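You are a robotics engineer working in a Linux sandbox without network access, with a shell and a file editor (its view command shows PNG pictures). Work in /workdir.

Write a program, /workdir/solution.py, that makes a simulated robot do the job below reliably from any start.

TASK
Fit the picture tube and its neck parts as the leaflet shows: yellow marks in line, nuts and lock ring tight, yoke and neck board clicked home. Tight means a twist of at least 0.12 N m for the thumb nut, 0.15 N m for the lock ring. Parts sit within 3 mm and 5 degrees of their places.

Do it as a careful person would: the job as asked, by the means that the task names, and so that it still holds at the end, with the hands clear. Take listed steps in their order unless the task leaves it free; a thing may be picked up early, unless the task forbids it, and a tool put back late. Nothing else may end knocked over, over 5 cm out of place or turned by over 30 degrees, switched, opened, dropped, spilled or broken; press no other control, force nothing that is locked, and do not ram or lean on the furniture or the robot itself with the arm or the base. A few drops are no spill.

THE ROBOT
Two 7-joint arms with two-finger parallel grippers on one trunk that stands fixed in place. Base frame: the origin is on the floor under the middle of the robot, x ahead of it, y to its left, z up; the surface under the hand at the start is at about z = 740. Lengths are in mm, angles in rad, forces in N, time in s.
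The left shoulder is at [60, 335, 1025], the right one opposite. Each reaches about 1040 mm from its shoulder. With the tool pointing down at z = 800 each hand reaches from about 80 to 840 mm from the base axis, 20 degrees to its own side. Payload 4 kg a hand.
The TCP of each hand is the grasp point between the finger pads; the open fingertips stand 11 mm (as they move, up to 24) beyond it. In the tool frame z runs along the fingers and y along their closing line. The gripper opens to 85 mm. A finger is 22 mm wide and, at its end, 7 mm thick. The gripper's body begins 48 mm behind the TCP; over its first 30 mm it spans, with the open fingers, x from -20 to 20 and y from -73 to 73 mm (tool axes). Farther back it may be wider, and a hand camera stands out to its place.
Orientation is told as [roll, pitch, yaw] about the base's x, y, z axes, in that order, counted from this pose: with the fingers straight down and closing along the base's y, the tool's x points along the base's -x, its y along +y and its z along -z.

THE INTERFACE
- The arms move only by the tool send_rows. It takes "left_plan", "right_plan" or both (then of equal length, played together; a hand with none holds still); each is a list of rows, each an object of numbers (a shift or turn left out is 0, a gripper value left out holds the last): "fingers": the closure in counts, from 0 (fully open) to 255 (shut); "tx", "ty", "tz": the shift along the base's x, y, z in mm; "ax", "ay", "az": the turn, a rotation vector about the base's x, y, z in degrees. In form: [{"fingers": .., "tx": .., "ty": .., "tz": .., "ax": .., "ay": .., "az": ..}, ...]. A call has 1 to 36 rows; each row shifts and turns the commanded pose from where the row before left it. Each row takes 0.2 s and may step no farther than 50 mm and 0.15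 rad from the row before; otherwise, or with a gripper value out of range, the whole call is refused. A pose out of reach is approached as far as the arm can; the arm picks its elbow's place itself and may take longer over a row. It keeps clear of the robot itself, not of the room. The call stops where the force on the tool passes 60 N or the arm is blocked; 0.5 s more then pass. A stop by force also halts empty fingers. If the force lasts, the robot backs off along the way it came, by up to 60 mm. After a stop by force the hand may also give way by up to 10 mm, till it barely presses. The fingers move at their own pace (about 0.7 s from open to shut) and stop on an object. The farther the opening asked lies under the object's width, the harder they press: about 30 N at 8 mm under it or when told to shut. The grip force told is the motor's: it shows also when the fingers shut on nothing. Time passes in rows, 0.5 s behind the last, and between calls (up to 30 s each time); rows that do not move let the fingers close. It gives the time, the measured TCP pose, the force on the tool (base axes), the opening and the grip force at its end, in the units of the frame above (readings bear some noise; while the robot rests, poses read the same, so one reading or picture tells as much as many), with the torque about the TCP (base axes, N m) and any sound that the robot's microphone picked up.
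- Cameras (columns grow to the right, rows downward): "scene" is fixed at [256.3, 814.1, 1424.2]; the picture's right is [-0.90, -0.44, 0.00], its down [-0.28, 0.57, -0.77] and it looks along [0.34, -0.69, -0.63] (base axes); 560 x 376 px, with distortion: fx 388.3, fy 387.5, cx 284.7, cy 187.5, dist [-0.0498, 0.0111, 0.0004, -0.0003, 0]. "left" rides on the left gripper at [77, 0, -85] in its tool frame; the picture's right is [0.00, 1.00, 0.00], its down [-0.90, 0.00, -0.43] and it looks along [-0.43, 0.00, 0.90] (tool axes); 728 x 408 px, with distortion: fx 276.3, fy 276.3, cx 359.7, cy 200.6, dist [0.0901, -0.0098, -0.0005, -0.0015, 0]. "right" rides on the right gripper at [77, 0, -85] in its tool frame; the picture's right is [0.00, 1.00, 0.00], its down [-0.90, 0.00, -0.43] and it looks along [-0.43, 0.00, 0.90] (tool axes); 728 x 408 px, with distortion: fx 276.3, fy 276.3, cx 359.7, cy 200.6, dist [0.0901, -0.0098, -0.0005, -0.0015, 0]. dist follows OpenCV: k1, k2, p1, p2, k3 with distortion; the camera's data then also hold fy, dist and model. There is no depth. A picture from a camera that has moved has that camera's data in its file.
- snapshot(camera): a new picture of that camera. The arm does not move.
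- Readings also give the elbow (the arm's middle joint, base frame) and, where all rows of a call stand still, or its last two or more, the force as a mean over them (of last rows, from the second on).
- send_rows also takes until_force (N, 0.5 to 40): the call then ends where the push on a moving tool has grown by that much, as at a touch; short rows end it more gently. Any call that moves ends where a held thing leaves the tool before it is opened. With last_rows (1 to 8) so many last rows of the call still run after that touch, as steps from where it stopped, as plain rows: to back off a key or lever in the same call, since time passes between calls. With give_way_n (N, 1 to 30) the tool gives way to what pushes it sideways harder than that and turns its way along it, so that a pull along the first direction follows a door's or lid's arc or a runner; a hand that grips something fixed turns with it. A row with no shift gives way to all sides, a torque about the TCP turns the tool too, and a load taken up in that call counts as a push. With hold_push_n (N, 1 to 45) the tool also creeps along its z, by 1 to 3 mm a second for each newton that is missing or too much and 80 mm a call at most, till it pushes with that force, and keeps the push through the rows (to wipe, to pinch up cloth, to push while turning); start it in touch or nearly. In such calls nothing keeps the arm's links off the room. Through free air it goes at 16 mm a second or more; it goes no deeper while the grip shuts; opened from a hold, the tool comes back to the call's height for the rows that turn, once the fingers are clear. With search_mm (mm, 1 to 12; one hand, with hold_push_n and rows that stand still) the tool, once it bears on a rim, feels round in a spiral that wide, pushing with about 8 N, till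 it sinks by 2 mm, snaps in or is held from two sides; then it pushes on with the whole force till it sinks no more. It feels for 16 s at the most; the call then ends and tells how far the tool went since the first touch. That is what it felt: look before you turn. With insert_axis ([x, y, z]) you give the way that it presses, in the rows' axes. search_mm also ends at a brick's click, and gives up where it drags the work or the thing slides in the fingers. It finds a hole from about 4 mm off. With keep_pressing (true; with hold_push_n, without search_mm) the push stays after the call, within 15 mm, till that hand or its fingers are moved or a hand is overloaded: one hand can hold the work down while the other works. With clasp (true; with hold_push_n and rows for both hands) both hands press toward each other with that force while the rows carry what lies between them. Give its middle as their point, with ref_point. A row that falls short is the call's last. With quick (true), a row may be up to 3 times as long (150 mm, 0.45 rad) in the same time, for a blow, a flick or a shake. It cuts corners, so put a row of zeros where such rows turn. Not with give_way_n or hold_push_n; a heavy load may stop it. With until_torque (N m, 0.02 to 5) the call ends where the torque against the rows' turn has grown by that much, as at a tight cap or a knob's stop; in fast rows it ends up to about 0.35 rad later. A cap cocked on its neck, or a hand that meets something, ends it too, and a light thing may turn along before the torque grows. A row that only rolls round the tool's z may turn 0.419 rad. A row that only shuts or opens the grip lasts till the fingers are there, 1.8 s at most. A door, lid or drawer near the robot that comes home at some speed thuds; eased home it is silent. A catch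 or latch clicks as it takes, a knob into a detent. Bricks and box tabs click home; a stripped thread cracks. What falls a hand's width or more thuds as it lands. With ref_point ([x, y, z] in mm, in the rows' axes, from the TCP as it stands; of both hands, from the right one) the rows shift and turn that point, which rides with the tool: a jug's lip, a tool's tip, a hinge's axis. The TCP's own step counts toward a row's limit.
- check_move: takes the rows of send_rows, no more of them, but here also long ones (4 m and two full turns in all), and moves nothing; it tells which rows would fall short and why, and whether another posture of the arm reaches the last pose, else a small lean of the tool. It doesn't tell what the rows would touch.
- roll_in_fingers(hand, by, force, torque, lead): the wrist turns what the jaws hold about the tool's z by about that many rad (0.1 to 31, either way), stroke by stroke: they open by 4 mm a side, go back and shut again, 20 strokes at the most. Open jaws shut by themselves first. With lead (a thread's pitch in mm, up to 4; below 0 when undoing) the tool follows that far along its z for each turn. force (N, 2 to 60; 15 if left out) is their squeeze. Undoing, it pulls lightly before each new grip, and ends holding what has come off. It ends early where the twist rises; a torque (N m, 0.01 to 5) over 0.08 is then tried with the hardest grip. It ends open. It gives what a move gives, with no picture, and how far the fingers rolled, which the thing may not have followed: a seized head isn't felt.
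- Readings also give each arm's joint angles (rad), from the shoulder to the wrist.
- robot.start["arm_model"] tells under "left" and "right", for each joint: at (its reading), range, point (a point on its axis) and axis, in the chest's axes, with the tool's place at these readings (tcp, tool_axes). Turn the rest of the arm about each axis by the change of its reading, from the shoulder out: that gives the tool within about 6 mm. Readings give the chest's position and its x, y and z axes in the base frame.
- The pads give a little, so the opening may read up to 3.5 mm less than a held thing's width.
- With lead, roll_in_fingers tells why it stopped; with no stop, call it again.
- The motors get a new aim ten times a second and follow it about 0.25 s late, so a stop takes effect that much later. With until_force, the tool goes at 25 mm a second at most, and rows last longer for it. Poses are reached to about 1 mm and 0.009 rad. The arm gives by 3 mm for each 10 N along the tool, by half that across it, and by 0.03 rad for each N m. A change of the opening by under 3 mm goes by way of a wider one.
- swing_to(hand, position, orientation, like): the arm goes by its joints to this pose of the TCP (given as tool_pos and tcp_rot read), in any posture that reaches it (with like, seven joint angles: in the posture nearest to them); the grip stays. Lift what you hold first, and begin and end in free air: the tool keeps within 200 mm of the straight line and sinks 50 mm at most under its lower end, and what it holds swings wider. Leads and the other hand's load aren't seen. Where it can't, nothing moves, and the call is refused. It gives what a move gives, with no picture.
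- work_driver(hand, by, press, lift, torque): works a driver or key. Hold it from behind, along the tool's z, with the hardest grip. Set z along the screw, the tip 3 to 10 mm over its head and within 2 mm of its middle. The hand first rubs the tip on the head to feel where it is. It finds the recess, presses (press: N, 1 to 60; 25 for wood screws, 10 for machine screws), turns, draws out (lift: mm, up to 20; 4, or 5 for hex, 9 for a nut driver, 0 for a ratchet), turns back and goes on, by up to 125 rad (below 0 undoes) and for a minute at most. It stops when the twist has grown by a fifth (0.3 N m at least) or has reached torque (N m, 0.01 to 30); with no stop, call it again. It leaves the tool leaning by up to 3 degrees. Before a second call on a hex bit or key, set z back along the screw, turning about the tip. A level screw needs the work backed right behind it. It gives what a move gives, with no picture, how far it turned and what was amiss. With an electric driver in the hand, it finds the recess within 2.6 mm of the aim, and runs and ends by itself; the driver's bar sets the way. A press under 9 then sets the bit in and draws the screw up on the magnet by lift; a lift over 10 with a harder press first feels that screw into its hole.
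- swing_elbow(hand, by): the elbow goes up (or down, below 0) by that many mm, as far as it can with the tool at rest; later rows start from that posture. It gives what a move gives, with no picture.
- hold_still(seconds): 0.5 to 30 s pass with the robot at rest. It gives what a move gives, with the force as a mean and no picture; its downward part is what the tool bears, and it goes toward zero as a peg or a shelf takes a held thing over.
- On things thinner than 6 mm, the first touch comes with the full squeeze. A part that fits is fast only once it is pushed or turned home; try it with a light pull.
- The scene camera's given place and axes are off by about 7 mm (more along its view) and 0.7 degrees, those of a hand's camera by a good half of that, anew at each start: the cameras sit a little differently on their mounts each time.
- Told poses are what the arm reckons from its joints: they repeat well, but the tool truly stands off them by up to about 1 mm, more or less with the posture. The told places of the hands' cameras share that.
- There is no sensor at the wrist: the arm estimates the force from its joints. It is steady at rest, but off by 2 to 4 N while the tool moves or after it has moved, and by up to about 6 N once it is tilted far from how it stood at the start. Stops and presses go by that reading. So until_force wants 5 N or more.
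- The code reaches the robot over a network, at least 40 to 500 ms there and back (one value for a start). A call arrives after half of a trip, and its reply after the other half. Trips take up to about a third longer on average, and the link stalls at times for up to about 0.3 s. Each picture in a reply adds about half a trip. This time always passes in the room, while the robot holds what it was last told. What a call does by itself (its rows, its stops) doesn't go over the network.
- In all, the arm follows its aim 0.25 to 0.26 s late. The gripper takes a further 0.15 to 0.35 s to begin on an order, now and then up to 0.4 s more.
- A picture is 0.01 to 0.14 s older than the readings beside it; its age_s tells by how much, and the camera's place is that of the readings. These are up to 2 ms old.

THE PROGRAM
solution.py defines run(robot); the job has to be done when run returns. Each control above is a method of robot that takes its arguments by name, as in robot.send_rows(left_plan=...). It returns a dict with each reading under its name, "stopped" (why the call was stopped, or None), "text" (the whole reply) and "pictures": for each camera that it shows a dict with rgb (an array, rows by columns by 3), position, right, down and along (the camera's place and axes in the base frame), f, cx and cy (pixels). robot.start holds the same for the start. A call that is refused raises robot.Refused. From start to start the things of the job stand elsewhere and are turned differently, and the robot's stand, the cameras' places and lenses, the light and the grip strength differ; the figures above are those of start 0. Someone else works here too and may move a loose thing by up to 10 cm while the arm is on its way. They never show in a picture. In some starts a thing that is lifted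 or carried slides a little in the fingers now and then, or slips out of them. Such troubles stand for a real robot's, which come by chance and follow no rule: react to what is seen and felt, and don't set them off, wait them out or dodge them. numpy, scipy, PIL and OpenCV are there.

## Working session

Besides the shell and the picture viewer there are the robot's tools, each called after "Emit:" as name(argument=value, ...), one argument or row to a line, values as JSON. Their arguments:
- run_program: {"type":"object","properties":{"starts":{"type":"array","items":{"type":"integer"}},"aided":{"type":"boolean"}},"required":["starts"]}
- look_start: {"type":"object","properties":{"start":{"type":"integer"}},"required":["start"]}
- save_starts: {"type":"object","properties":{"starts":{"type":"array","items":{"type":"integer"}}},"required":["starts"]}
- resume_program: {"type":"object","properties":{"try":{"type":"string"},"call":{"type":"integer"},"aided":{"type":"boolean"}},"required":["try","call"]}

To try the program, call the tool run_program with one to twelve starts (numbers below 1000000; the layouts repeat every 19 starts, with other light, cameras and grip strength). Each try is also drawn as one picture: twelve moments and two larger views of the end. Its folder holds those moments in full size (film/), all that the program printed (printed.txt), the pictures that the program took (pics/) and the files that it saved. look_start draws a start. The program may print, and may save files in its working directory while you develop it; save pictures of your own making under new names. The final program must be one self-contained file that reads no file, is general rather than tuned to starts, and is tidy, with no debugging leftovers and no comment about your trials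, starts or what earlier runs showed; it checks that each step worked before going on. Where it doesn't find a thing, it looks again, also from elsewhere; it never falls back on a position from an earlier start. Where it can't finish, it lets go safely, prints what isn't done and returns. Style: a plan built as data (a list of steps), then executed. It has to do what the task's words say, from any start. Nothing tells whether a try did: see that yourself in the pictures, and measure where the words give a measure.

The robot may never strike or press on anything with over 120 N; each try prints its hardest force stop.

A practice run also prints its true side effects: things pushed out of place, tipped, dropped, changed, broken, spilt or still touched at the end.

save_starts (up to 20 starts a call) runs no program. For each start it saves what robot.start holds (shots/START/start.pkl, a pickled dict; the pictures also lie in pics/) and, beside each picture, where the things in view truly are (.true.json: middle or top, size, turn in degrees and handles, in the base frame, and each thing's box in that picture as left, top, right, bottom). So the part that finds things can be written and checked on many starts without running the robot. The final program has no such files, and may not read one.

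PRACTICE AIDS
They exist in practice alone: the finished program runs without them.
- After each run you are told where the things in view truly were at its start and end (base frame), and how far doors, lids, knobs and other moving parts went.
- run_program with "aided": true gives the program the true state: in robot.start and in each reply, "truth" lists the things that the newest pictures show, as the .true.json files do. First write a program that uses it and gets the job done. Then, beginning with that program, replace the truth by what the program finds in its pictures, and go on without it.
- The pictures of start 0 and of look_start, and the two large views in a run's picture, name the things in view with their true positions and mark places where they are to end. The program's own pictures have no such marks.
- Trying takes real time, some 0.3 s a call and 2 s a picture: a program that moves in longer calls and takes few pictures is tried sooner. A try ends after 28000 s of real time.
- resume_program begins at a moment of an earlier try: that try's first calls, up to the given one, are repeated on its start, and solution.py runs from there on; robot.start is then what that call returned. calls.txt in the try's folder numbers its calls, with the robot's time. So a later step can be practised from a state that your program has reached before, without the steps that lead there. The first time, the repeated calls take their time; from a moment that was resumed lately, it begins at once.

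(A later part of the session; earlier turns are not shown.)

```bash
cd /workdir && cat src/f_bench.py
```

```text
# ------------------------------------------------------------------------------------------------------ bench

# How a kind of part is held: the heights of the fingertips on it, its width there, the opening for coming and going,
# the opening asked for to squeeze it, the turns and leans of the tool on it, the turn that shows its mark, and the
# tool's offsets from the part's axis. PINCHES serve only to get a fallen part out of a tight corner.
Grip = namedtuple("Grip", "heights width opening squeeze turns leans showing offsets", defaults=(None, ((0, 0, 0),)))
ANY_TURN = range(0, 360, 15)
RING_FLATS = (-45, -15, 15, 45, 135, 165, 195, 225)
RING_GRIP = Grip((0, 1.2), 40.8, 56, 32, RING_FLATS, (0, 8, 15), 180)
RING_PINCH = Grip((1, 2), 11, 20, 7, ANY_TURN, (0, 15), offsets=((0, 14.3, 0), (0, -14.3, 0)))
GRIPS = {
    "front": Grip((9,), 2.5, 16, 0, (0, 180), (0, -15, 15)),
    "tube": Grip((126,), 22.4, 50, 0, ANY_TURN, (0, 8, 16, 24), 90),
    "nut": Grip((9,), 16, 34, 0, ANY_TURN, (0, 12, 24, 35, 55, 125, 140)),
    "yoke": Grip((46, 54), 27.5, 50, 0, ANY_TURN, (0, 8, 16, 24, 45, 57), 90),
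    "purple ring": RING_GRIP, "white ring": RING_GRIP, "green ring": RING_GRIP,
    "lock ring": Grip((3.5, 8), 38.7, 56, 0, ANY_TURN, (0, 8, 15, 45)),
    "neck board": Grip((16, 18.5, 22), 17.7, 34, 0, (90, 270), (0, 8, 15, 24, 45), 90),
}
PINCHES = {
    "nut": Grip((9,), 15, 23, 0, ANY_TURN, (0, 75, 90, 105, 180), offsets=((0, 0, 3), (6, 0, 3), (-6, 0, 3))),
    "yoke": Grip((56,), 27.5, 42, 0, ANY_TURN, (75, 90, 105), offsets=((0, 0, 6),)),
    "purple ring": RING_PINCH, "white ring": RING_PINCH, "green ring": RING_PINCH,
    "lock ring": RING_PINCH._replace(heights=(6,), width=10.5),
    "neck board": Grip((12.4,), 50, 62, 0, (0, 90, 180, 270), (75, 90, 105), offsets=((0, 0, 0), (0, 0, -8))),
}
Move = namedtuple("Move", "hand grasp goal")
GRID = np.dstack(np.meshgrid(np.arange(250, 880, 5.0), np.arange(-500, 500, 5.0), [TABLE]))


def cells(points):
    """The rows and columns of GRID under these points."""
    return tuple(np.clip(np.rint((points - GRID[0, 0])[:, 1::-1] / 5), 0, np.array(GRID.shape[:2]) - 1).astype(int).T)


def grasp_pose(grip, height, turn, lean, offset=(0, 0, 0)):
    """The tool's pose in the frame of the part that it holds."""
    tips = shift(z=height) @ spin(turn) @ frame(turn=(0, lean, 0)) @ DOWN @ shift(*offset)
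    return tips @ shift(z=-finger_tip(grip.width))


@functools.lru_cache(maxsize=None)
def grasps(grip):
    """All the ways to hold a part with a grip, and what speaks against each."""
    leans = {lean * sign for lean in grip.leans for sign in (1, -1)}
    ways = list(itertools.product(grip.heights, grip.turns, leans, grip.offsets))
    costs = [0.3 * (height - grip.heights[0]) + 0.04 * min(abs(lean), 55) + 0.05 * abs(offset[0])
             + (0 if grip.showing is None else (wrap(turn - grip.showing) / 180) ** 2)
             for height, turn, lean, offset in ways]
    return np.array([grasp_pose(grip, *way) for way in ways]), np.array(costs)


class Thing:
    """A part: where it is, the views that tell so, the grasps that have failed on it and the tries to pick it up."""

    def __init__(self, kind, pose, views=()):
        self.kind, self.grip = kind, GRIPS[kind.name]
        self.pose, self.views, self.shunned, self.tries = pose, list(views), [], 0
        self.fitted = kind.name == "front"

    @property
    def middle(self):
        return place(self.pose, self.kind.model.middle)

    @property
    def corners(self):
        return place(self.pose, self.kind.model.corners)


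class Bench:
    """What is known of the bench and the things on it, and how the hands get about among them."""

    def __init__(self, robot):
        self.hands = [Hand(robot, "right"), Hand(robot, "left")]
        self.active, self.things, self.overview, self.phantoms = self.hands[0], [], [], []
        self.missed, self.reserved = np.array([550.0, 0.0, TABLE]), np.zeros((0, 3))

    def resting(self, *without):
        return [thing for thing in self.things if thing not in without and all(thing is not hand.held for hand in self.hands)]

    def scene(self, *without):
        """The (model, pose) pairs of all things, at rest or in a hand."""
        for hand in self.hands:
            if hand.held:
                hand.held.pose = hand.pose @ hand.grip
        return [(thing.kind.model, thing.pose) for thing in self.things if thing not in without]

    def fitted(self, *names):
        return [thing for thing in self.things if thing.fitted and (not names or thing.kind.name in names)]

    @property
    def front(self):
        return self.fitted("front")[0]

    def move_work(self, change):
        for thing in self.fitted():
            thing.pose = change @ thing.pose

    # ------------------------------------------------------------------------------------------- getting about

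    def room(self, points, floor, without=()):
        """The least distance from the points to a floor, to the things at rest and to the leaflet behind them all."""
        least, back = points[:, 2].min() - floor, 715
        for thing in self.resting(*without):
            near = points[np.linalg.norm(points - thing.middle, axis=1) < thing.kind.model.radius + 20]
            if len(near):
                least = min(least, thing.kind.model.distance(thing.pose, near, hollow=True).min())
        for thing in self.things:
            if abs(thing.middle[1] - points[:, 1].mean()) < 250:
                back = max(back, thing.corners[:, 0].max() + 30)
        return min(least, (back + 0.45 * (points[:, 2] - TABLE) - points[:, 0]).min())

    def travel(self, hand, goal, gap=None):
        """Takes a hand to the goal: up no farther than the things on the way demand, across and down."""
        if gap is None and max(apart(hand.pose, goal)) < 4:
            return
        if hand.twisted and not alike(hand.pose, goal, 50, 15):
            self.unwind(hand)
        body = np.r_[hull(round(hand.gap)), hull(round(gap or hand.gap))[::2]]
        if hand.held:
            model = hand.held.kind.model
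            body = np.r_[body, place(hand.grip, np.r_[model.corners, model.targets])]
        lowest = max(hand.pose[2, 3], goal[2, 3])
        for height in np.arange(lowest, max(lowest + 1, 1120), 15):
            corners = [hand.within_reach(shift(z=height - pose[2, 3]) @ pose, 0) for pose in (hand.pose, goal)]
            across = [pose for pose in hand.way(corners, 25, 12) if pose[2, 3] > height - 0.01]
            if all(self.room(place(pose, body), TABLE + 25) > 10 for pose in across):
                break
        corners = [corner for corner, end in zip(corners, (hand.pose, goal)) if apart(corner, end)[0] > 1]
        if hand.move(*corners, goal, step=30 if hand.held else 45, gap=gap):
            raise Setback(f"the {hand.side} hand was stopped on its way")
        if not alike(hand.pose, goal, 5, 5):
            hand.settle(goal, 3)

    @staticmethod
    def unwind(hand):
        """Lifts a hand clear of everything, and swings the arm aside into its plain posture."""
        for roll in (0, 30, 30):
            if hand.pose[2, 3] < 1040:
                hand.move(hand.pose @ spin(-roll * hand.sense * np.sign(hand.joints[6])))
                rises = (min(40, 1080 - hand.pose[2, 3]), 1080 - hand.pose[2, 3])
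                hand.move(*[hand.within_reach(shift(z=rise) @ hand.pose, 0) for rise in rises])
        hand.swing(hand.rest)

    def park(self, hand):
        if apart(hand.pose, hand.rest)[0] > 20:
            self.travel(hand, hand.rest)
        if max(abs(hand.joints[[2, 4]])) > 0.8:
            hand.swing(hand.rest)

    def take(self, hand):
        """Makes room for this hand."""
        if self.active is not hand:
            self.park(self.active)
        self.active = hand
        return hand

    # ------------------------------------------------------------------------------------------------- looking

    def survey(self, wanted):
        """Looks the bench over, sets both cameras right on the front, and finds the wanted parts."""
        for hand in self.hands:
            hand.move(shift(z=1100 - hand.pose[2, 3]) @ hand.pose)
        for hand in self.hands:
            hand.swing(tool_pose((540, 420 * hand.outward, 1080), 90 * hand.outward))
        for hand in self.hands:
            views = []
            for y in (420, 250, 85):
                self.take(hand).move(tool_pose((540, y * hand.outward, 1080), 90 * hand.outward), gap=85)
                views.append(hand.look())
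            hand.eye.balance(views)
            self.overview += views
        if not any(self.spot("front", [view]) for view in sorted(self.overview, key=lambda view: abs(view.camera[1, 3]))):
            self.seek("front", lowest=1080)
        for hand in reversed(self.hands):
            above, views = np.r_[self.front.middle[:2], 1000], []
            for heading, gap in ((120, 30), (0, 55), (-120, 85)):
                pose = hand.within_reach(hand.facing(above, 180 - heading * hand.outward), 35)
                self.take(hand).move(pose, gap=gap)
                views.append(hand.look())
            self.front.pose = calibrate(hand.eye, views + [view for view in self.overview if view.eye is hand.eye][2:3],
                                        self.front.pose)
            self.overview += views
        for name in sorted(set(wanted), key=lambda name: -KINDS[name].model.radius):
            self.spot(name, self.overview, wanted.count(name))

    def add(self, kind, found, views):
        middle = place(found.pose, kind.model.middle)
        self.things.append(Thing(kind, found.pose, showing(views, middle, self.scene())))
        return self.things[-1]

    def spot(self, name, views, wanted=1):
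        """Adds the parts of a kind that the views show and that weren't known yet."""
        kind = KINDS[name]
        return [self.add(kind, found, views) for found in search(kind, views, self.scene(), wanted)[:wanted]]

    def discover(self, name, views, area, lost):
        """Where the views may show a part: standing as usual, lying anyhow where nothing lay at first, or caught."""
        found = search(KINDS[name], views, self.scene(), area=area)
        if lost is not None:
            found += caught(FALLEN[name], lost, views, self.scene())
        if not any(one.score > SURE + 0.08 for one in found):
            found += search(FALLEN[name], views, self.scene(), area=area, earlier=self.overview)
        return found

    def seek(self, name, lost=None, lowest=1020):
        """Looks for a part from many places, beginning where a part was last missed; lost is its pose as it slipped."""
        places = [self.missed[:2]] * 2 + sorted(itertools.product((420, 640), range(-450, 451, 180)),
                                                key=lambda at: np.linalg.norm(at - self.missed[:2])) * 2
        kind, views, best = FALLEN[name], [], (0,)
        for index, at in enumerate(places):
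            hand = max(self.hands, key=lambda hand: at[1] * hand.outward + 250 * (hand is self.active))
            heading = (90, 270)[(index + index // 14) % 2]
            self.travel(self.take(hand), hand.within_reach(hand.facing(np.r_[at, lowest], heading), 45), gap=85)
            views = [hand.look()] + views[:2]
            for found in self.discover(name, views, around(at, 220), lost if index == 1 else None) if index else []:
                doubts = sum(apart(found.pose, pose)[0] < 15 for pose in self.phantoms)
                best = max(best, (found.score - 0.1 * doubts, found, views), key=lambda entry: entry[0])
            if best[0] > max(SURE + 0.02 - 0.04 * index, LIKELY):
                return self.add(kind, *best[1:])
        raise Setback(f"no {name} was found")

    def loose(self, name):
        """A loose part of a kind: of those that have given least trouble, the one nearest to the front."""
        known = [thing for thing in self.things if thing.kind.name == name and not thing.fitted]
        known.sort(key=lambda thing: (thing.tries, np.linalg.norm(thing.middle - self.front.middle)))
        return known[0] if known else self.seek(name)

    def forget(self, thing):
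        self.missed = thing.middle
        self.things.remove(thing)

    def sight(self, thing, hand):
        """Takes a close look at a loose part and brings its pose up to date; tells whether it was seen."""
        kind, view, others = thing.kind, hand.look(), self.scene(thing)
        steps = np.array(list(itertools.product(*[(-4, -2, 0, 2, 4)] * 2, *[[0]] * 4)))
        if Pattern(kind, thing.pose, [view], others).best(steps)[0] > 0.7:
            near = [old for old in thing.views if old not in self.overview and old.eye is hand.eye]
            thing.views = [view] + (near[:1] or thing.views[:2])
            slack = (4, 4, 3, kind.lean / 2, kind.lean / 2, 6)
            found = max(refine(kind, thing.pose, thing.views, others, slack), match(kind, thing.middle, thing.views, others),
                        key=lambda found: found.score)
            if found.score > LIKELY + 0.05:
                thing.pose = at_rest(kind, found, thing.views, others)
                return True
        found = search(kind, [view], others, area=around(thing.middle, 140))
        if found:
            thing.pose, thing.views = found[0].pose, [view]
        return bool(found)

    def viewpoint(self, hand, thing, tool):
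        """A pose from which the camera sees a part well, and from another side than when the hand is about to grip it."""
        above = np.r_[thing.middle[:2], thing.corners[:, 2].max() + (60 if thing.kind.name == "tube" else 100)]
        poses = np.array([hand.within_reach(hand.facing(above, heading), 40) for heading in range(40, 321, 20)])
        cost = hand.strain(poses) + abs(angle_between(poses[:, :3, 0], tool[:3, 0]) - 50) / 100
        if thing.kind.name in ("tube", "yoke"):
            cost += (angle_between(poses[:, :3, 0], -thing.pose[:3, 1]) / 50) ** 2
        pose = poses[cost.argmin()]
        while self.room(place(pose, hull(thing.grip.opening)), TABLE) < 15 and pose[2, 3] < 1080:
            pose = hand.within_reach(shift(z=20) @ pose, 40)
        return pose

    def check_work(self, view, guides):
        """Brings the pose of the front, and of all that is fitted to it, up to date from the guiding parts in a view."""
        self.move_work(shift(*self.front.pose[:2, 3], TABLE) @ spin(yaw_of(self.front.pose)) @ inverse(self.front.pose))
        for parts in (self.fitted(*guides), [self.front]):
            def seen_from(start, *reaches):
                return fit([(part.kind.model, part.pose) for part in parts], start, [view], (5, 5, 0.5, 0.25, 0.25, 3),
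                           self.scene(*parts), reaches, shift(*parts[0].middle))

            seen = seen_from(np.eye(4), 4, 3, 2, 2)
            for offset in ((0, 0), (8, 0), (-8, 0), (0, 8), (0, -8)) if seen.edges < 0.97 else ():
                wide = seen_from(shift(*offset), 10, 8, 6, 4, 3, 2, 2)
                seen = wide if wide.edges > seen.edges + 0.04 and wide.count > 0.8 * seen.count else seen
            if seen.edges > 0.55 and seen.edges * seen.count > 22:
                self.move_work(seen.pose)
                return
        raise Astray("the front isn't where it was")

    def find_work(self, hand):
        """Looks from above for the front, which has been shifted with all that is fitted to it."""
        front, views = self.front, []
        for heading in (90, 180, 270):
            self.travel(hand, hand.within_reach(hand.facing(np.r_[front.middle[:2], 1090], heading), 35))
            views.append(hand.look())
        for reach, turn in ((120, 24), (50, 16), (20, 8), (8, 3)):
            across = np.linspace(-reach, reach, 21)
            steps = np.array(list(itertools.product(across, across, [0], [0], [0], np.linspace(-turn, turn, 7))))
            self.move_work(Pattern(front.kind, front.pose, views, self.scene(front)).best(steps)[1] @ inverse(front.pose))
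        self.move_work(refine(front.kind, front.pose, views, self.scene(front), (5, 5, 0.1, 0.01, 0.01, 3)).pose
                       @ inverse(front.pose))

    def check_held(self, hand, view):
        """Brings the pose of the part in the fingers up to date, where the view shows it well enough."""
        thing = hand.held
        others, kind = self.scene(thing), thing.kind
        pivot = shift(*place(hand.pose, (0, 0, 20)))
        across = hand.pose[:3, 1]
        sideways = unit(np.cross(across, thing.pose[:3, 2]))
        pivot[:3, :3] = np.c_[sideways, across, np.cross(sideways, across)]
        turning = 3 if kind.marked else 0.01
        found = refine_turned(kind, thing.pose, [view], others, (2, 0.4, 0.7, 0.5, 1.5, turning), pivot=pivot)
        if found.score < SURE:
            pose = thing.pose
            for share in (1, 0.5):
                pose = Pattern(kind, pose, [view], others, pivot).climb(share * np.array([4, 0.2, 5, 0.3, 8, 2 * turning]))
            slid = refine(kind, pose, [view], others, (3, 0.4, 3, 0.5, 4, turning), pivot=pivot)
            found = slid if slid.score > found.score + 0.05 else found
        if found.score > 0.45:
            hand.grip = inverse(hand.pose) @ found.pose

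    def bare(self, views, without=()):
        """For each place of GRID: how far it is from anything but bare bench and the things left out."""
        votes = 0
        for view in views:
            pixels = view.project(GRID)
            votes = votes + view.shows(pixels) * (view.like("bench", pixels) - 0.4)
        free = cv2.medianBlur((votes > 0.3).astype(np.uint8), 3) > 0
        beyond = abs(place(inverse(self.front.pose), GRID) - FRONT.middle) - np.ptp(FRONT.corners, axis=0) / 2
        free[beyond[..., :2].max(axis=2) < 20] = self.front in without
        for thing in self.resting(*self.fitted()):
            radius = thing.kind.model.radius + 12 * (thing in without)
            free[np.linalg.norm((GRID - thing.middle)[..., :2], axis=2) < radius] = thing in without
        free[cells(self.reserved)] = False
        return 5 * cv2.distanceTransform(free.astype(np.uint8), cv2.DIST_L2, 5)

    # ------------------------------------------------------------------------------------------------ planning

    def plan(self, thing, goals, hover):
        """The easiest way for one hand to grip a part and bring it to one of the goals, from hover above it; or None."""
        if not goals:
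            return None
        holder = [hand for hand in self.hands if hand.held is thing]
        holds, against = (inverse(holder[0].grip)[None], np.zeros(1)) if holder else grasps(thing.grip)
        starts, ends = thing.pose @ holds, np.array(goals)[:, None] @ holds
        against = against + np.maximum(np.maximum(tilt_of(starts @ DOWN), tilt_of(ends @ DOWN)) - 55, 0) / 10
        failed = sum(alike(starts, pose @ half, 25, 28) for pose in thing.shunned for half in yaws(180))
        options = []
        for hand in holder or self.hands:
            first, last = (np.maximum(hand.strain(poses), hand.strain(shift(z=lift) @ poses))
                           for poses, lift in ((starts, 35), (ends, hover)))
            first = (first + failed) * (not holder)
            cost = (against + first ** 2 + last ** 2 + abs(hand.heading(starts) - hand.heading(ends)) / 500
                    + 0.3 * (hand is not self.active) + 0.002 * np.arange(len(goals))[:, None])
            options += [(cost[goal, hold], goal, hold, hand) for goal, hold in np.argwhere((first < 1) & (last < 1))]
        body = hull(thing.grip.opening)
        tips = hull(round(thing.grip.width))
        tips = tips[tips[:, 2] > 15]
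        floor = TABLE + np.clip(foot_height(thing.kind.model, thing.pose), 0, 9)

        @functools.lru_cache(maxsize=None)
        def room(pose, floor):
            pose = np.reshape(pose, (4, 4))
            spare = place(pose, tips)[:, 2].min() - floor
            return self.room(place(shift(z=1.5) @ pose, body), floor - 10) if spare > 0.5 else spare

        choices = []
        for cost, goal, hold, hand in sorted(options, key=lambda option: option[0]):
            least = 10 if holder else room(tuple(starts[hold].round(2).flat), floor)
            if least > 1.5:
                arriving = room(tuple(ends[goal, hold].round(2).flat), TABLE)
                if arriving > 1.5:
                    choices.append((cost + 0.1 * max(0, 7 - least) + 0.05 * max(0, 7 - arriving),
                                    Move(hand, holds[hold], goals[goal])))
            if len(choices) == 30:
                break
        return min(choices, key=lambda choice: choice[0])[1] if choices else None
```

```bash
cd /workdir && cat src/g_job.py
```

```text
# -------------------------------------------------------------------------------------------------------- job

# Where a part belongs: the fitted part that carries it and its pose on that part when home; the fitted parts by which
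# the camera finds the place; the heights above home at which the hand stops to look; how far above home the part comes
# to rest (the rest of the way is thread); whether it clicks; whether it can still be turned there.
Seat = namedtuple("Seat", "carrier home guides stops rest clicks swivels", defaults=(0, False, False))
# A thread's pitch, the opening between strokes, the twist that ends a stroke, and the short stroke that tries the part.
Thread = namedtuple("Thread", "pitch opening torque trial")


class Job(Bench):
    """The steps of the assembly."""

    def __init__(self, robot):
        super().__init__(robot)
        self.seated = {}

    def home(self, seat):
        return self.fitted(seat.carrier)[0].pose @ seat.home

    # ---------------------------------------------------------------------------------------- picking and putting

    def rests(self, thing, stances):
        """Poses in these stances on bare bench, where both hands reach the part, the best first."""
        free = self.bare(self.overview)
        radius = np.linalg.norm(thing.kind.model.corners[:, :2], axis=1).max()
        far = np.max([np.linalg.norm((GRID - hand.shoulder)[..., :2], axis=2) for hand in self.hands], axis=0)
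        cost = np.maximum(far, 560) - 4 * np.minimum(free, radius + 45) + 1e4 * (free < radius + 8)
        poses = []
        while len(poses) < 4 * len(stances) and cost.min() < 5e3:
            spot = GRID[np.unravel_index(cost.argmin(), cost.shape)]
            cost[np.linalg.norm(GRID - spot, axis=2) < 50] = 1e4
            poses += [standing(thing.kind, stance, spot) for stance in stances]
        return poses

    def plan_rest(self, thing):
        """The move that sets a part on the bench: upright, else on its side, else tilted as it is; or None."""
        tilt, rolls = (50, yaws(90)) if thing.kind.name == "neck board" else (90, yaws(30))
        on_side = [turn @ frame(turn=(0, tilt, 0)) @ roll for turn in yaws(30) for roll in rolls]
        as_it_is = [turn @ frame(turn=turn_of(thing.pose)) for turn in yaws(30)]
        moves = (self.plan(thing, self.rests(thing, stances), 30) for stances in (yaws(30), on_side, as_it_is))
        return next(filter(None, moves), None)

    def choose(self, thing, seat):
        """The move that brings a part to its seat or, failing that, to a better place; and whether it is the former."""
        name, free = thing.kind.name, thing in self.resting()
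        if free:
            thing.grip = GRIPS[name]
        if seat and thing.grip is GRIPS[name]:
            goal = shift(z=seat.rest) @ self.home(seat)
            move = self.plan(thing, [goal] if thing.kind.marked else [goal @ turn for turn in yaws(15)], seat.stops[0])
            if move:
                return move, True
        move = self.plan_rest(thing)
        if not move and free and name in PINCHES:
            thing.grip = PINCHES[name]
            move = self.plan_rest(thing)
        return move, False

    def pick(self, thing, seat=None):
        """Looks at a part from a distance and from just above, grips it and lifts it; tells what choose() does.

        If only the nearer look fails, the farther one is taken again, and then counts alone.
        """
        hand, doubted, thing.tries = None, False, thing.tries + 1
        for _ in range(8):
            move, direct = self.choose(thing, seat)
            if hand and not move:
                thing.shunned.clear()
                raise Setback(f"no hand can get at the {thing.kind.name}")
            best = move.hand if move else max(self.hands, key=lambda hand: thing.middle[1] * hand.outward)
            before, tool = thing.pose, thing.pose @ move.grasp if move else best.pose
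            if best is not hand:
                hand = self.take(best)
                self.travel(hand, self.viewpoint(hand, thing, tool), gap=max(thing.grip.opening, 60))
                if not self.sight(thing, hand):
                    self.forget(thing)
                    self.phantoms.append(thing.pose)
                    raise Setback(f"the {thing.kind.name} isn't where it was")
                continue
            away = unit(UP - tool[:3, 1] * tool[2, 1])
            away *= thing.corners[:, 2].max() - place(tool, hull(thing.grip.opening))[:, 2].min() + 12
            self.travel(hand, hand.within_reach(shift(*away) @ tool, 0), gap=thing.grip.opening)
            if not self.sight(thing, hand) and not doubted:
                hand, doubted = None, True
                continue
            distance, angle = apart(before, thing.pose)
            if distance < 6 and angle < 8 and len(thing.views) > 1:
                self.grasp(hand, thing, thing.pose @ move.grasp, away)
                thing.tries = 0
                return move, direct
        raise Setback(f"the {thing.kind.name} can't be made out well enough")

    def grasp(self, hand, thing, tool, away):
        hand.settle(hand.within_reach(shift(*away) @ tool, 0), 0.8)
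        touched = hand.move(tool, step=5, until_force=8)
        short = hand.pose[2, 3] - tool[2, 3]
        if touched or short > 2:
            hand.move(shift(z=1.5) @ hand.pose)
            if short > min(5, 0.7 * np.ptp(thing.kind.model.corners[:, 2])):
                thing.shunned.append(tool)
                hand.move(shift(*away) @ tool)
                raise Setback(f"the fingers met something beside the {thing.kind.name}")
        else:
            hand.settle(tool, 1)
        hand.fingers(thing.grip.squeeze)
        if abs(hand.gap - thing.grip.width) > 3:
            thing.shunned.append(tool)
            hand.fingers(thing.grip.opening)
            hand.move(shift(*away) @ tool)
            raise Setback(f"the fingers didn't close on the {thing.kind.name}")
        aside = place(inverse(hand.pose) @ tool, (0, 0, finger_tip(thing.grip.width)))[1]
        hand.held, hand.grip = thing, shift(y=-aside) @ inverse(hand.pose) @ thing.pose
        hand.move(shift(z=25) @ hand.pose, step=8)

    def release(self, hand, rise):
        thing, hand.held = hand.held, None
        thing.pose, thing.views = hand.pose @ hand.grip, []
        hand.fingers(thing.grip.opening)
        hand.move(hand.within_reach(shift(z=rise) @ hand.pose, 0), step=25)

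    def set_down(self, hand, move=None):
        """Sets the held part on a free place of the bench or, if the arm can reach none, just where it is."""
        thing, model = hand.held, hand.held.kind.model
        if not move:
            self.scene()
            move = self.plan_rest(thing)
        if move:
            self.travel(hand, shift(z=25) @ move.goal @ inverse(hand.grip))
        hand.move(shift(z=-4 - foot_height(model, hand.pose @ hand.grip)) @ hand.pose, step=3, until_force=6)
        self.release(hand, np.ptp(model.corners[:, 2]) - thing.grip.heights[0] + 15)
        thing.pose = shift(z=max(0, -foot_height(model, thing.pose))) @ thing.pose

    def put(self, hand, seat, goal):
        """Brings the held part over its seat, looks, and lowers it till it rests there or clicks."""
        thing = hand.held
        within = inverse(self.front.pose) @ goal

        def tool(height):
            return self.front.pose @ shift(z=height) @ within @ inverse(hand.grip)

        self.travel(hand, tool(seat.stops[0]))
        for height in seat.stops:
            if height != seat.stops[0]:
                hand.settle(tool(seat.stops[0]), 1.5)
                if hand.move(tool(height), step=5, until_force=7):
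                    hand.move(tool(seat.stops[0]), step=15)
                    raise Setback(f"the {thing.kind.name} met something on its way down")
            view = hand.look()
            self.check_held(hand, view)
            self.check_work(view, seat.guides)
        hand.settle(tool(seat.stops[-1]))
        if not self.insert(hand, tool(0)[2, 3], seat):
            held_back = hand.move(shift(z=tool(seat.stops[0])[2, 3] - hand.pose[2, 3]) @ hand.pose, step=4, until_force=12)
            if not held_back:
                raise Setback(f"the {thing.kind.name} didn't go home")
        self.release(hand, seat.stops[0])
        thing.pose, thing.fitted = self.front.pose @ within, True

    def check_seated(self, hand, thing, seat):
        """Makes sure that a part sits in its place, looking from other sides if in doubt; tells how far it is turned."""
        slack = (1, 1, 1, 1, 1, 3 if thing.kind.marked else 0.01)
        for look in range(3):
            if look:
                self.travel(hand, self.viewpoint(hand, thing, hand.pose))
            view = hand.look()
            self.check_work(view, seat.guides)
            found = refine_turned(thing.kind, thing.pose, [view], self.scene(thing), slack, pivot=thing.pose)
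            turned = yaw_of(inverse(thing.pose) @ found.pose) * seat.swivels
            distance, angle = apart(thing.pose @ spin(turned), found.pose)
            if found.score > 0.45 and distance < 3 and angle < 5:
                return turned
        self.forget(thing)
        raise Setback(f"the {thing.kind.name} doesn't sit in its place")

    def straighten(self, hand, thing, seat, turned):
        """Grips a part on its seat as it was held before, and turns it back."""
        tool = thing.pose @ spin(turned) @ inverse(hand.grip)
        self.travel(hand, shift(z=12) @ tool, gap=thing.grip.opening)
        hand.settle(shift(z=12) @ tool)
        if not hand.move(shift(z=1) @ tool, step=4, until_force=7):
            hand.fingers(thing.grip.squeeze)
            hand.move(thing.pose @ spin(-turned) @ inverse(thing.pose) @ hand.pose, turn=3)
            hand.fingers(thing.grip.opening)
        hand.move(hand.within_reach(shift(z=seat.stops[0]) @ hand.pose, 0), step=25)

    @staticmethod
    def insert(hand, level, seat):
        """Lowers the tool to a level, feeling for the hole where the part bears on a rim; tells whether it got there."""
        def press(force):
            hand.move(shift(z=level - 3 - force / 3 - hand.pose[2, 3]) @ hand.pose, step=4, until_force=force)
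            return hand.pose[2, 3] - level

        hand.clicked = False
        short = press(6)
        if short > 2.5 and not hand.clicked:
            hand.send([{}] * 3, hold_push_n=8, search_mm=3, insert_axis=[0, 0, -1])
            short = press(6)
        for force in (12, 20):
            if seat.clicks and not hand.clicked and short < 6:
                short = press(force)
        return short < 2.5 and hand.clicked >= seat.clicks

    def fit_part(self, step):
        """Fetches a loose part and puts it on its seat, setting it down and gripping it anew where need be."""
        for _ in range(5):
            hand, thing = self.active, self.seated.get(step.label)
            if thing in self.things:
                turned = self.check_seated(hand, thing, step.seat)
                if abs(turned) < 2.5:
                    return
                self.straighten(hand, thing, step.seat, turned)
                continue
            thing = hand.held or self.loose(step.part)
            move, direct = self.choose(thing, step.seat) if hand.held else self.pick(thing, step.seat)
            if direct:
                self.put(move.hand, step.seat, move.goal)
                self.seated[step.label] = thing
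            else:
                self.set_down(self.active, move)
        raise Setback(f"the {step.part} can't be brought to its seat")

    # ----------------------------------------------------------------------------------------------- threading

    def sweep(self, hand, point, opening):
        """The widest range of headings through which the upright hand can turn at a point."""
        headings = np.arange(30, 331, 5)
        poses = np.array([hand.facing(point, heading) for heading in headings])
        easy = np.maximum(hand.strain(poses), hand.strain(shift(z=25) @ poses)) <= 1
        clear = [ok and self.room(place(shift(z=2) @ pose, hull(opening)), TABLE) > 1.5 for ok, pose in zip(easy, poses)]
        runs = [[heading for heading, _ in run] for ok, run in itertools.groupby(zip(headings, clear), lambda pair: pair[1]) if ok]
        widest = max(runs, key=len, default=[0])
        return widest[0], widest[-1]

    def tighten(self, step):
        """Screws a seated part down, stroke by stroke, till it holds against the twist."""
        if self.seated[step.label] not in self.things:
            self.fit_part(step)
        thing, seat, thread = self.seated[step.label], step.seat, step.thread
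        reach = thing.grip.heights[0] + finger_tip(thing.grip.width)
        sweeps = {hand: self.sweep(hand, place(thing.pose, (0, 0, reach)), thread.opening) for hand in self.hands}
        hand = max(self.hands, key=lambda hand: np.ptp(sweeps[hand]) + 40 * (hand is self.active))
        low, high = sweeps[hand]
        if high - low < 40:
            raise Setback(f"no hand can turn the {step.label}")

        def above():
            return hand.facing(place(thing.pose, (0, 0, reach + 22)), high)

        self.travel(self.take(hand), above(), gap=thing.grip.opening)
        self.check_seated(hand, thing, seat)
        self.travel(hand, above())
        hand.settle(above())
        if hand.move(shift(z=-22) @ hand.pose, step=5, until_force=8):
            hand.move(shift(z=22) @ hand.pose)
            raise Setback(f"the fingers can't get round the {step.label}")
        try:
            self.screw(hand, thing, seat, thread, high - low)
        finally:
            hand.fingers(thing.grip.opening)
            hand.move(hand.within_reach(shift(z=25) @ hand.pose, 0), step=15)
        self.check_seated(hand, thing, seat)

    def screw(self, hand, thing, seat, thread, sweep):
        """Turns a part down in long strokes, and tries it in short ones until it has resisted again and again.

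        It resists when it stands still and its corners force the shut fingers apart, or when its twist stops the hand.
        The arm's sense of twist is rough, so a stop counts less, and each free stroke takes one back.
        """
        def turning(angle, pace, lead=0.0):
            rows = int(np.ceil(abs(angle) / pace))
            return [{"az": angle / rows, "tz": lead * angle / rows / 360} for _ in range(rows)]

        def to_go():
            return (thing.pose[2, 3] - self.home(seat)[2, 3]) / thread.pitch * 360

        high, narrowest, stops, slips = hand.heading(hand.pose), np.inf, 0, 0
        while to_go() > -720 and stops + 1.5 * slips < (3 if to_go() < 130 else 5):
            trying = stops or slips or to_go() < -30
            angle = thread.trial if trying else min(sweep, to_go() + 45)
            pace = 4 if trying else 10 if to_go() < angle + 100 else 22
            back = high - hand.heading(hand.pose)
            if back + angle < sweep + 3:
                hand.fingers(thread.opening)
            else:
                hand.send([{"fingers": counts(thread.opening)}] + turning(back, 24))
                narrowest = np.inf
            start, lead = hand.heading(hand.pose), thread.pitch * (to_go() > 0)
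            stopped = hand.send([{"fingers": counts(thing.grip.squeeze)}] + turning(-angle, pace, lead),
                                until_torque=thread.torque)
            if abs(hand.gap - thing.grip.width) > 3:
                raise Setback(f"the {thing.kind.name} isn't in the fingers")
            thing.pose = shift(z=(hand.heading(hand.pose) - start) / 360 * thread.pitch) @ thing.pose
            stops = stops + 1 if stopped else max(stops - 1, 0)
            if trying and not stopped and hand.gap > narrowest + 0.62:
                slips, narrowest = slips + 1, hand.gap
            narrowest = min(narrowest, hand.gap)
        if to_go() > 720:
            raise Setback(f"the {thing.kind.name} binds before it is down")
        tight = to_go() > -720
        thing.pose[2, 3] = self.home(seat)[2, 3]
        if not tight:
            raise Setback(f"the {thing.kind.name} turns without getting tight")

    def draw_near(self, step):
        """Slides the front toward the robot if no upright hand reaches one of the threads; parts in its way go aside."""
        threads = place(self.front.pose, [(*stud, 90) for stud in STUDS] + [(0, 0, 200)])

        def reached(by):
            spans = [np.linalg.norm(threads + by + WRIST * UP - hand.shoulder, axis=1) for hand in self.hands]
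            return np.min(spans, axis=0).max() < REACH - 4

        def track(by):
            return np.concatenate([place(self.front.pose, FRONT.points[::7]) + share * by for share in np.arange(1, 7) / 6])

        def in_the_way(by):
            return [thing for thing in movable
                    if np.linalg.norm((track(by) - thing.middle)[:, :2], axis=1).min() < thing.kind.model.radius + 8]

        if self.active.held:
            self.set_down(self.active)
        if reached(0):
            return
        hand, views, self.reserved = self.active, [], np.zeros((0, 3))
        for heading in (80, 180, 280):
            over = np.r_[self.front.middle[:2] - (120, 0), 1070]
            self.travel(hand, hand.within_reach(hand.facing(over, heading), 35), gap=85)
            views.append(hand.look())
        movable = [thing for thing in self.resting(*self.fitted()) if foot_height(thing.kind.model, thing.pose) < 4]
        free = self.bare(views, [self.front] + movable)
        shifts = [np.array([x, y, 0.0]) for x in range(-160, 1, 5) for y in range(-120, 121, 10)]
        shifts = [by for by in shifts if reached(by - 8 * unit(by)) and free[cells(track(by))].min() > 3]
        if not shifts:
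            raise Setback("there is no room to bring the front within reach")
        by = min(shifts, key=lambda by: np.linalg.norm(by) + 200 * len(in_the_way(by))
                 - 20 * min(free[cells(track(by))].min(), 15))
        self.reserved = track(by)
        for thing in in_the_way(by):
            move, _ = self.pick(thing)
            self.set_down(move.hand, move)
        self.slide(by)

    def slide(self, by):
        """Slides the front over the bench, held by its wall."""
        front, grip = self.front, self.front.grip
        walls = [shift(x, y) @ spin(turn) for x in range(-50, 131, 20) for y, turn in ((80.6, 0), (-80.6, 180))]
        walls += [shift(x, y) @ spin(turn) for x, turn in ((-98.75, 90), (148.45, 270)) for y in range(-40, 41, 20)]
        options = []
        for hand, wall, outward, turn, lean in itertools.product(self.hands, walls, (0, 14), grip.turns, grip.leans):
            hold = wall @ frame((0, 0, grip.heights[0]), (-outward, 0, 0)) @ grasp_pose(grip, 0, turn, lean)
            tool = front.pose @ hold
            strain = hand.strain(np.array([shift(z=30) @ tool, shift(*by) @ tool])).max()
            lever = abs(np.cross(place(front.pose, wall[:3, 3] - (8, 0, 0)) - front.pose[:3, 3], unit(by))[2])
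            options.append((strain + lever / 20 + (abs(lean) + outward) / 30 + 1e3 * (strain > 1), hand, hold))
        for cost, hand, hold in sorted(options, key=lambda option: option[0]):
            body = place(front.pose @ hold, hull(grip.opening))
            if cost < 1e3 and min(self.room(body, TABLE), self.room(body + by, TABLE, self.fitted())) > 3:
                break
        else:
            raise Setback("no hand can get at the front")
        self.travel(self.take(hand), shift(z=30) @ front.pose @ hold, gap=grip.opening)
        self.check_work(hand.look(), ["front"])
        hand.settle(shift(z=30) @ front.pose @ hold, 1)
        goal = shift(*by) @ front.pose
        if not hand.move(front.pose @ hold, step=5, until_force=8):
            hand.fingers(0)
            start = hand.pose
            hand.move(shift(*by) @ start, step=4, until_force=30)
            self.move_work(shift(*(hand.pose - start)[:2, 3]))
            hand.fingers(grip.opening)
        hand.move(hand.within_reach(shift(z=30) @ hand.pose, 0))
        self.check_work(hand.look(), ["front"])
        if apart(goal, front.pose)[0] > 6:
            raise Setback("the front didn't slide as far as it should")

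    # ------------------------------------------------------------------------------------------------- the run

    def recover(self, trouble, attempt):
        """Puts things in order after a setback, so that the step can be tried again."""
        hand = self.active
        if hand.held and (isinstance(trouble, Slip) or hand.gap < hand.held.grip.width - 4):
            lost, hand.held = hand.held, None
            lost.pose = hand.pose @ hand.grip
            self.forget(lost)
            self.seek(lost.kind.name, lost.pose).tries = -1
        elif isinstance(trouble, Astray):
            self.find_work(hand)
        else:
            if isinstance(trouble, Stuck):
                self.unwind(hand)
            if hand.held and attempt % 2:
                self.set_down(hand)

    def perform(self, step, attempts=6):
        trouble = None
        for attempt in range(attempts):
            try:
                if trouble:
                    self.recover(trouble, attempt - 1)
                step.action(self, step)
                return True
            except Setback as setback:
                trouble = setback
                print(f"{step.label}: {setback}")
        return False

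    def finish(self):
        """Lets go of whatever is held and takes the hands away."""
        with contextlib.suppress(Setback):
            if self.active.held:
                self.set_down(self.active)
        with contextlib.suppress(Setback):
            self.park(self.active)


Step = namedtuple("Step", "label action part seat thread", defaults=(None, None, None))
NECK_TOP, SLEEVE_TOP = 184.4, 153.6
NUT_SEATS = [Seat("front", shift(x, y, 28), ["front"], (28, 13), rest=5) for x, y in STUDS]
LOCK_SEAT = Seat("tube", shift(z=140.1), ["tube", "yoke"], (NECK_TOP - 131, SLEEVE_TOP - 137), rest=3)


def ring_step(index, colour):
    height = 116.1 + 4 * index
    seat = Seat("tube", shift(z=height) @ spin(20 + 60 * index), ["tube", "yoke"],
                (NECK_TOP + 12 - height, SLEEVE_TOP + 6 - height), swivels=True)
    return Step(f"{colour} ring {index % 2 + 1}", Job.fit_part, colour + " ring", seat)


PLAN = [
    Step("tube", Job.fit_part, "tube", Seat("front", shift(z=6), ["front"], (45, 20))),
    *[Step(f"nut {index}", Job.fit_part, "nut", seat) for index, seat in enumerate(NUT_SEATS, 1)],
    Step("front within reach", Job.draw_near),
    *[Step(f"nut {index}", Job.tighten, "nut", seat, Thread(0.8, 25, 0.25, 11)) for index, seat in enumerate(NUT_SEATS, 1)],
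    Step("yoke", Job.fit_part, "yoke", Seat("tube", shift(z=80), ["tube"], (125, 111), clicks=True)),
    *[ring_step(index, colour) for index, colour in enumerate(["purple"] * 2 + ["white"] * 2 + ["green"] * 2)],
    Step("lock ring", Job.fit_part, "lock ring", LOCK_SEAT),
    Step("lock ring", Job.tighten, "lock ring", LOCK_SEAT, Thread(1.0, 48, 0.25, 8)),
    Step("neck board", Job.fit_part, "neck board", Seat("tube", shift(z=176), ["tube", "yoke"], (30, 15), clicks=True)),
]


def run(robot):
    job = Job(robot)
    left = list(PLAN)
    try:
        job.survey([step.part for step in PLAN if step.action is Job.fit_part])
        while left and job.perform(left[0]):
            left.pop(0)
    except (Setback, robot.Refused) as trouble:
        print(trouble)
    job.finish()
    print("Not done: " + ", ".join(f"{step.label} ({step.action.__name__})" for step in left) if left else "Done.")
```

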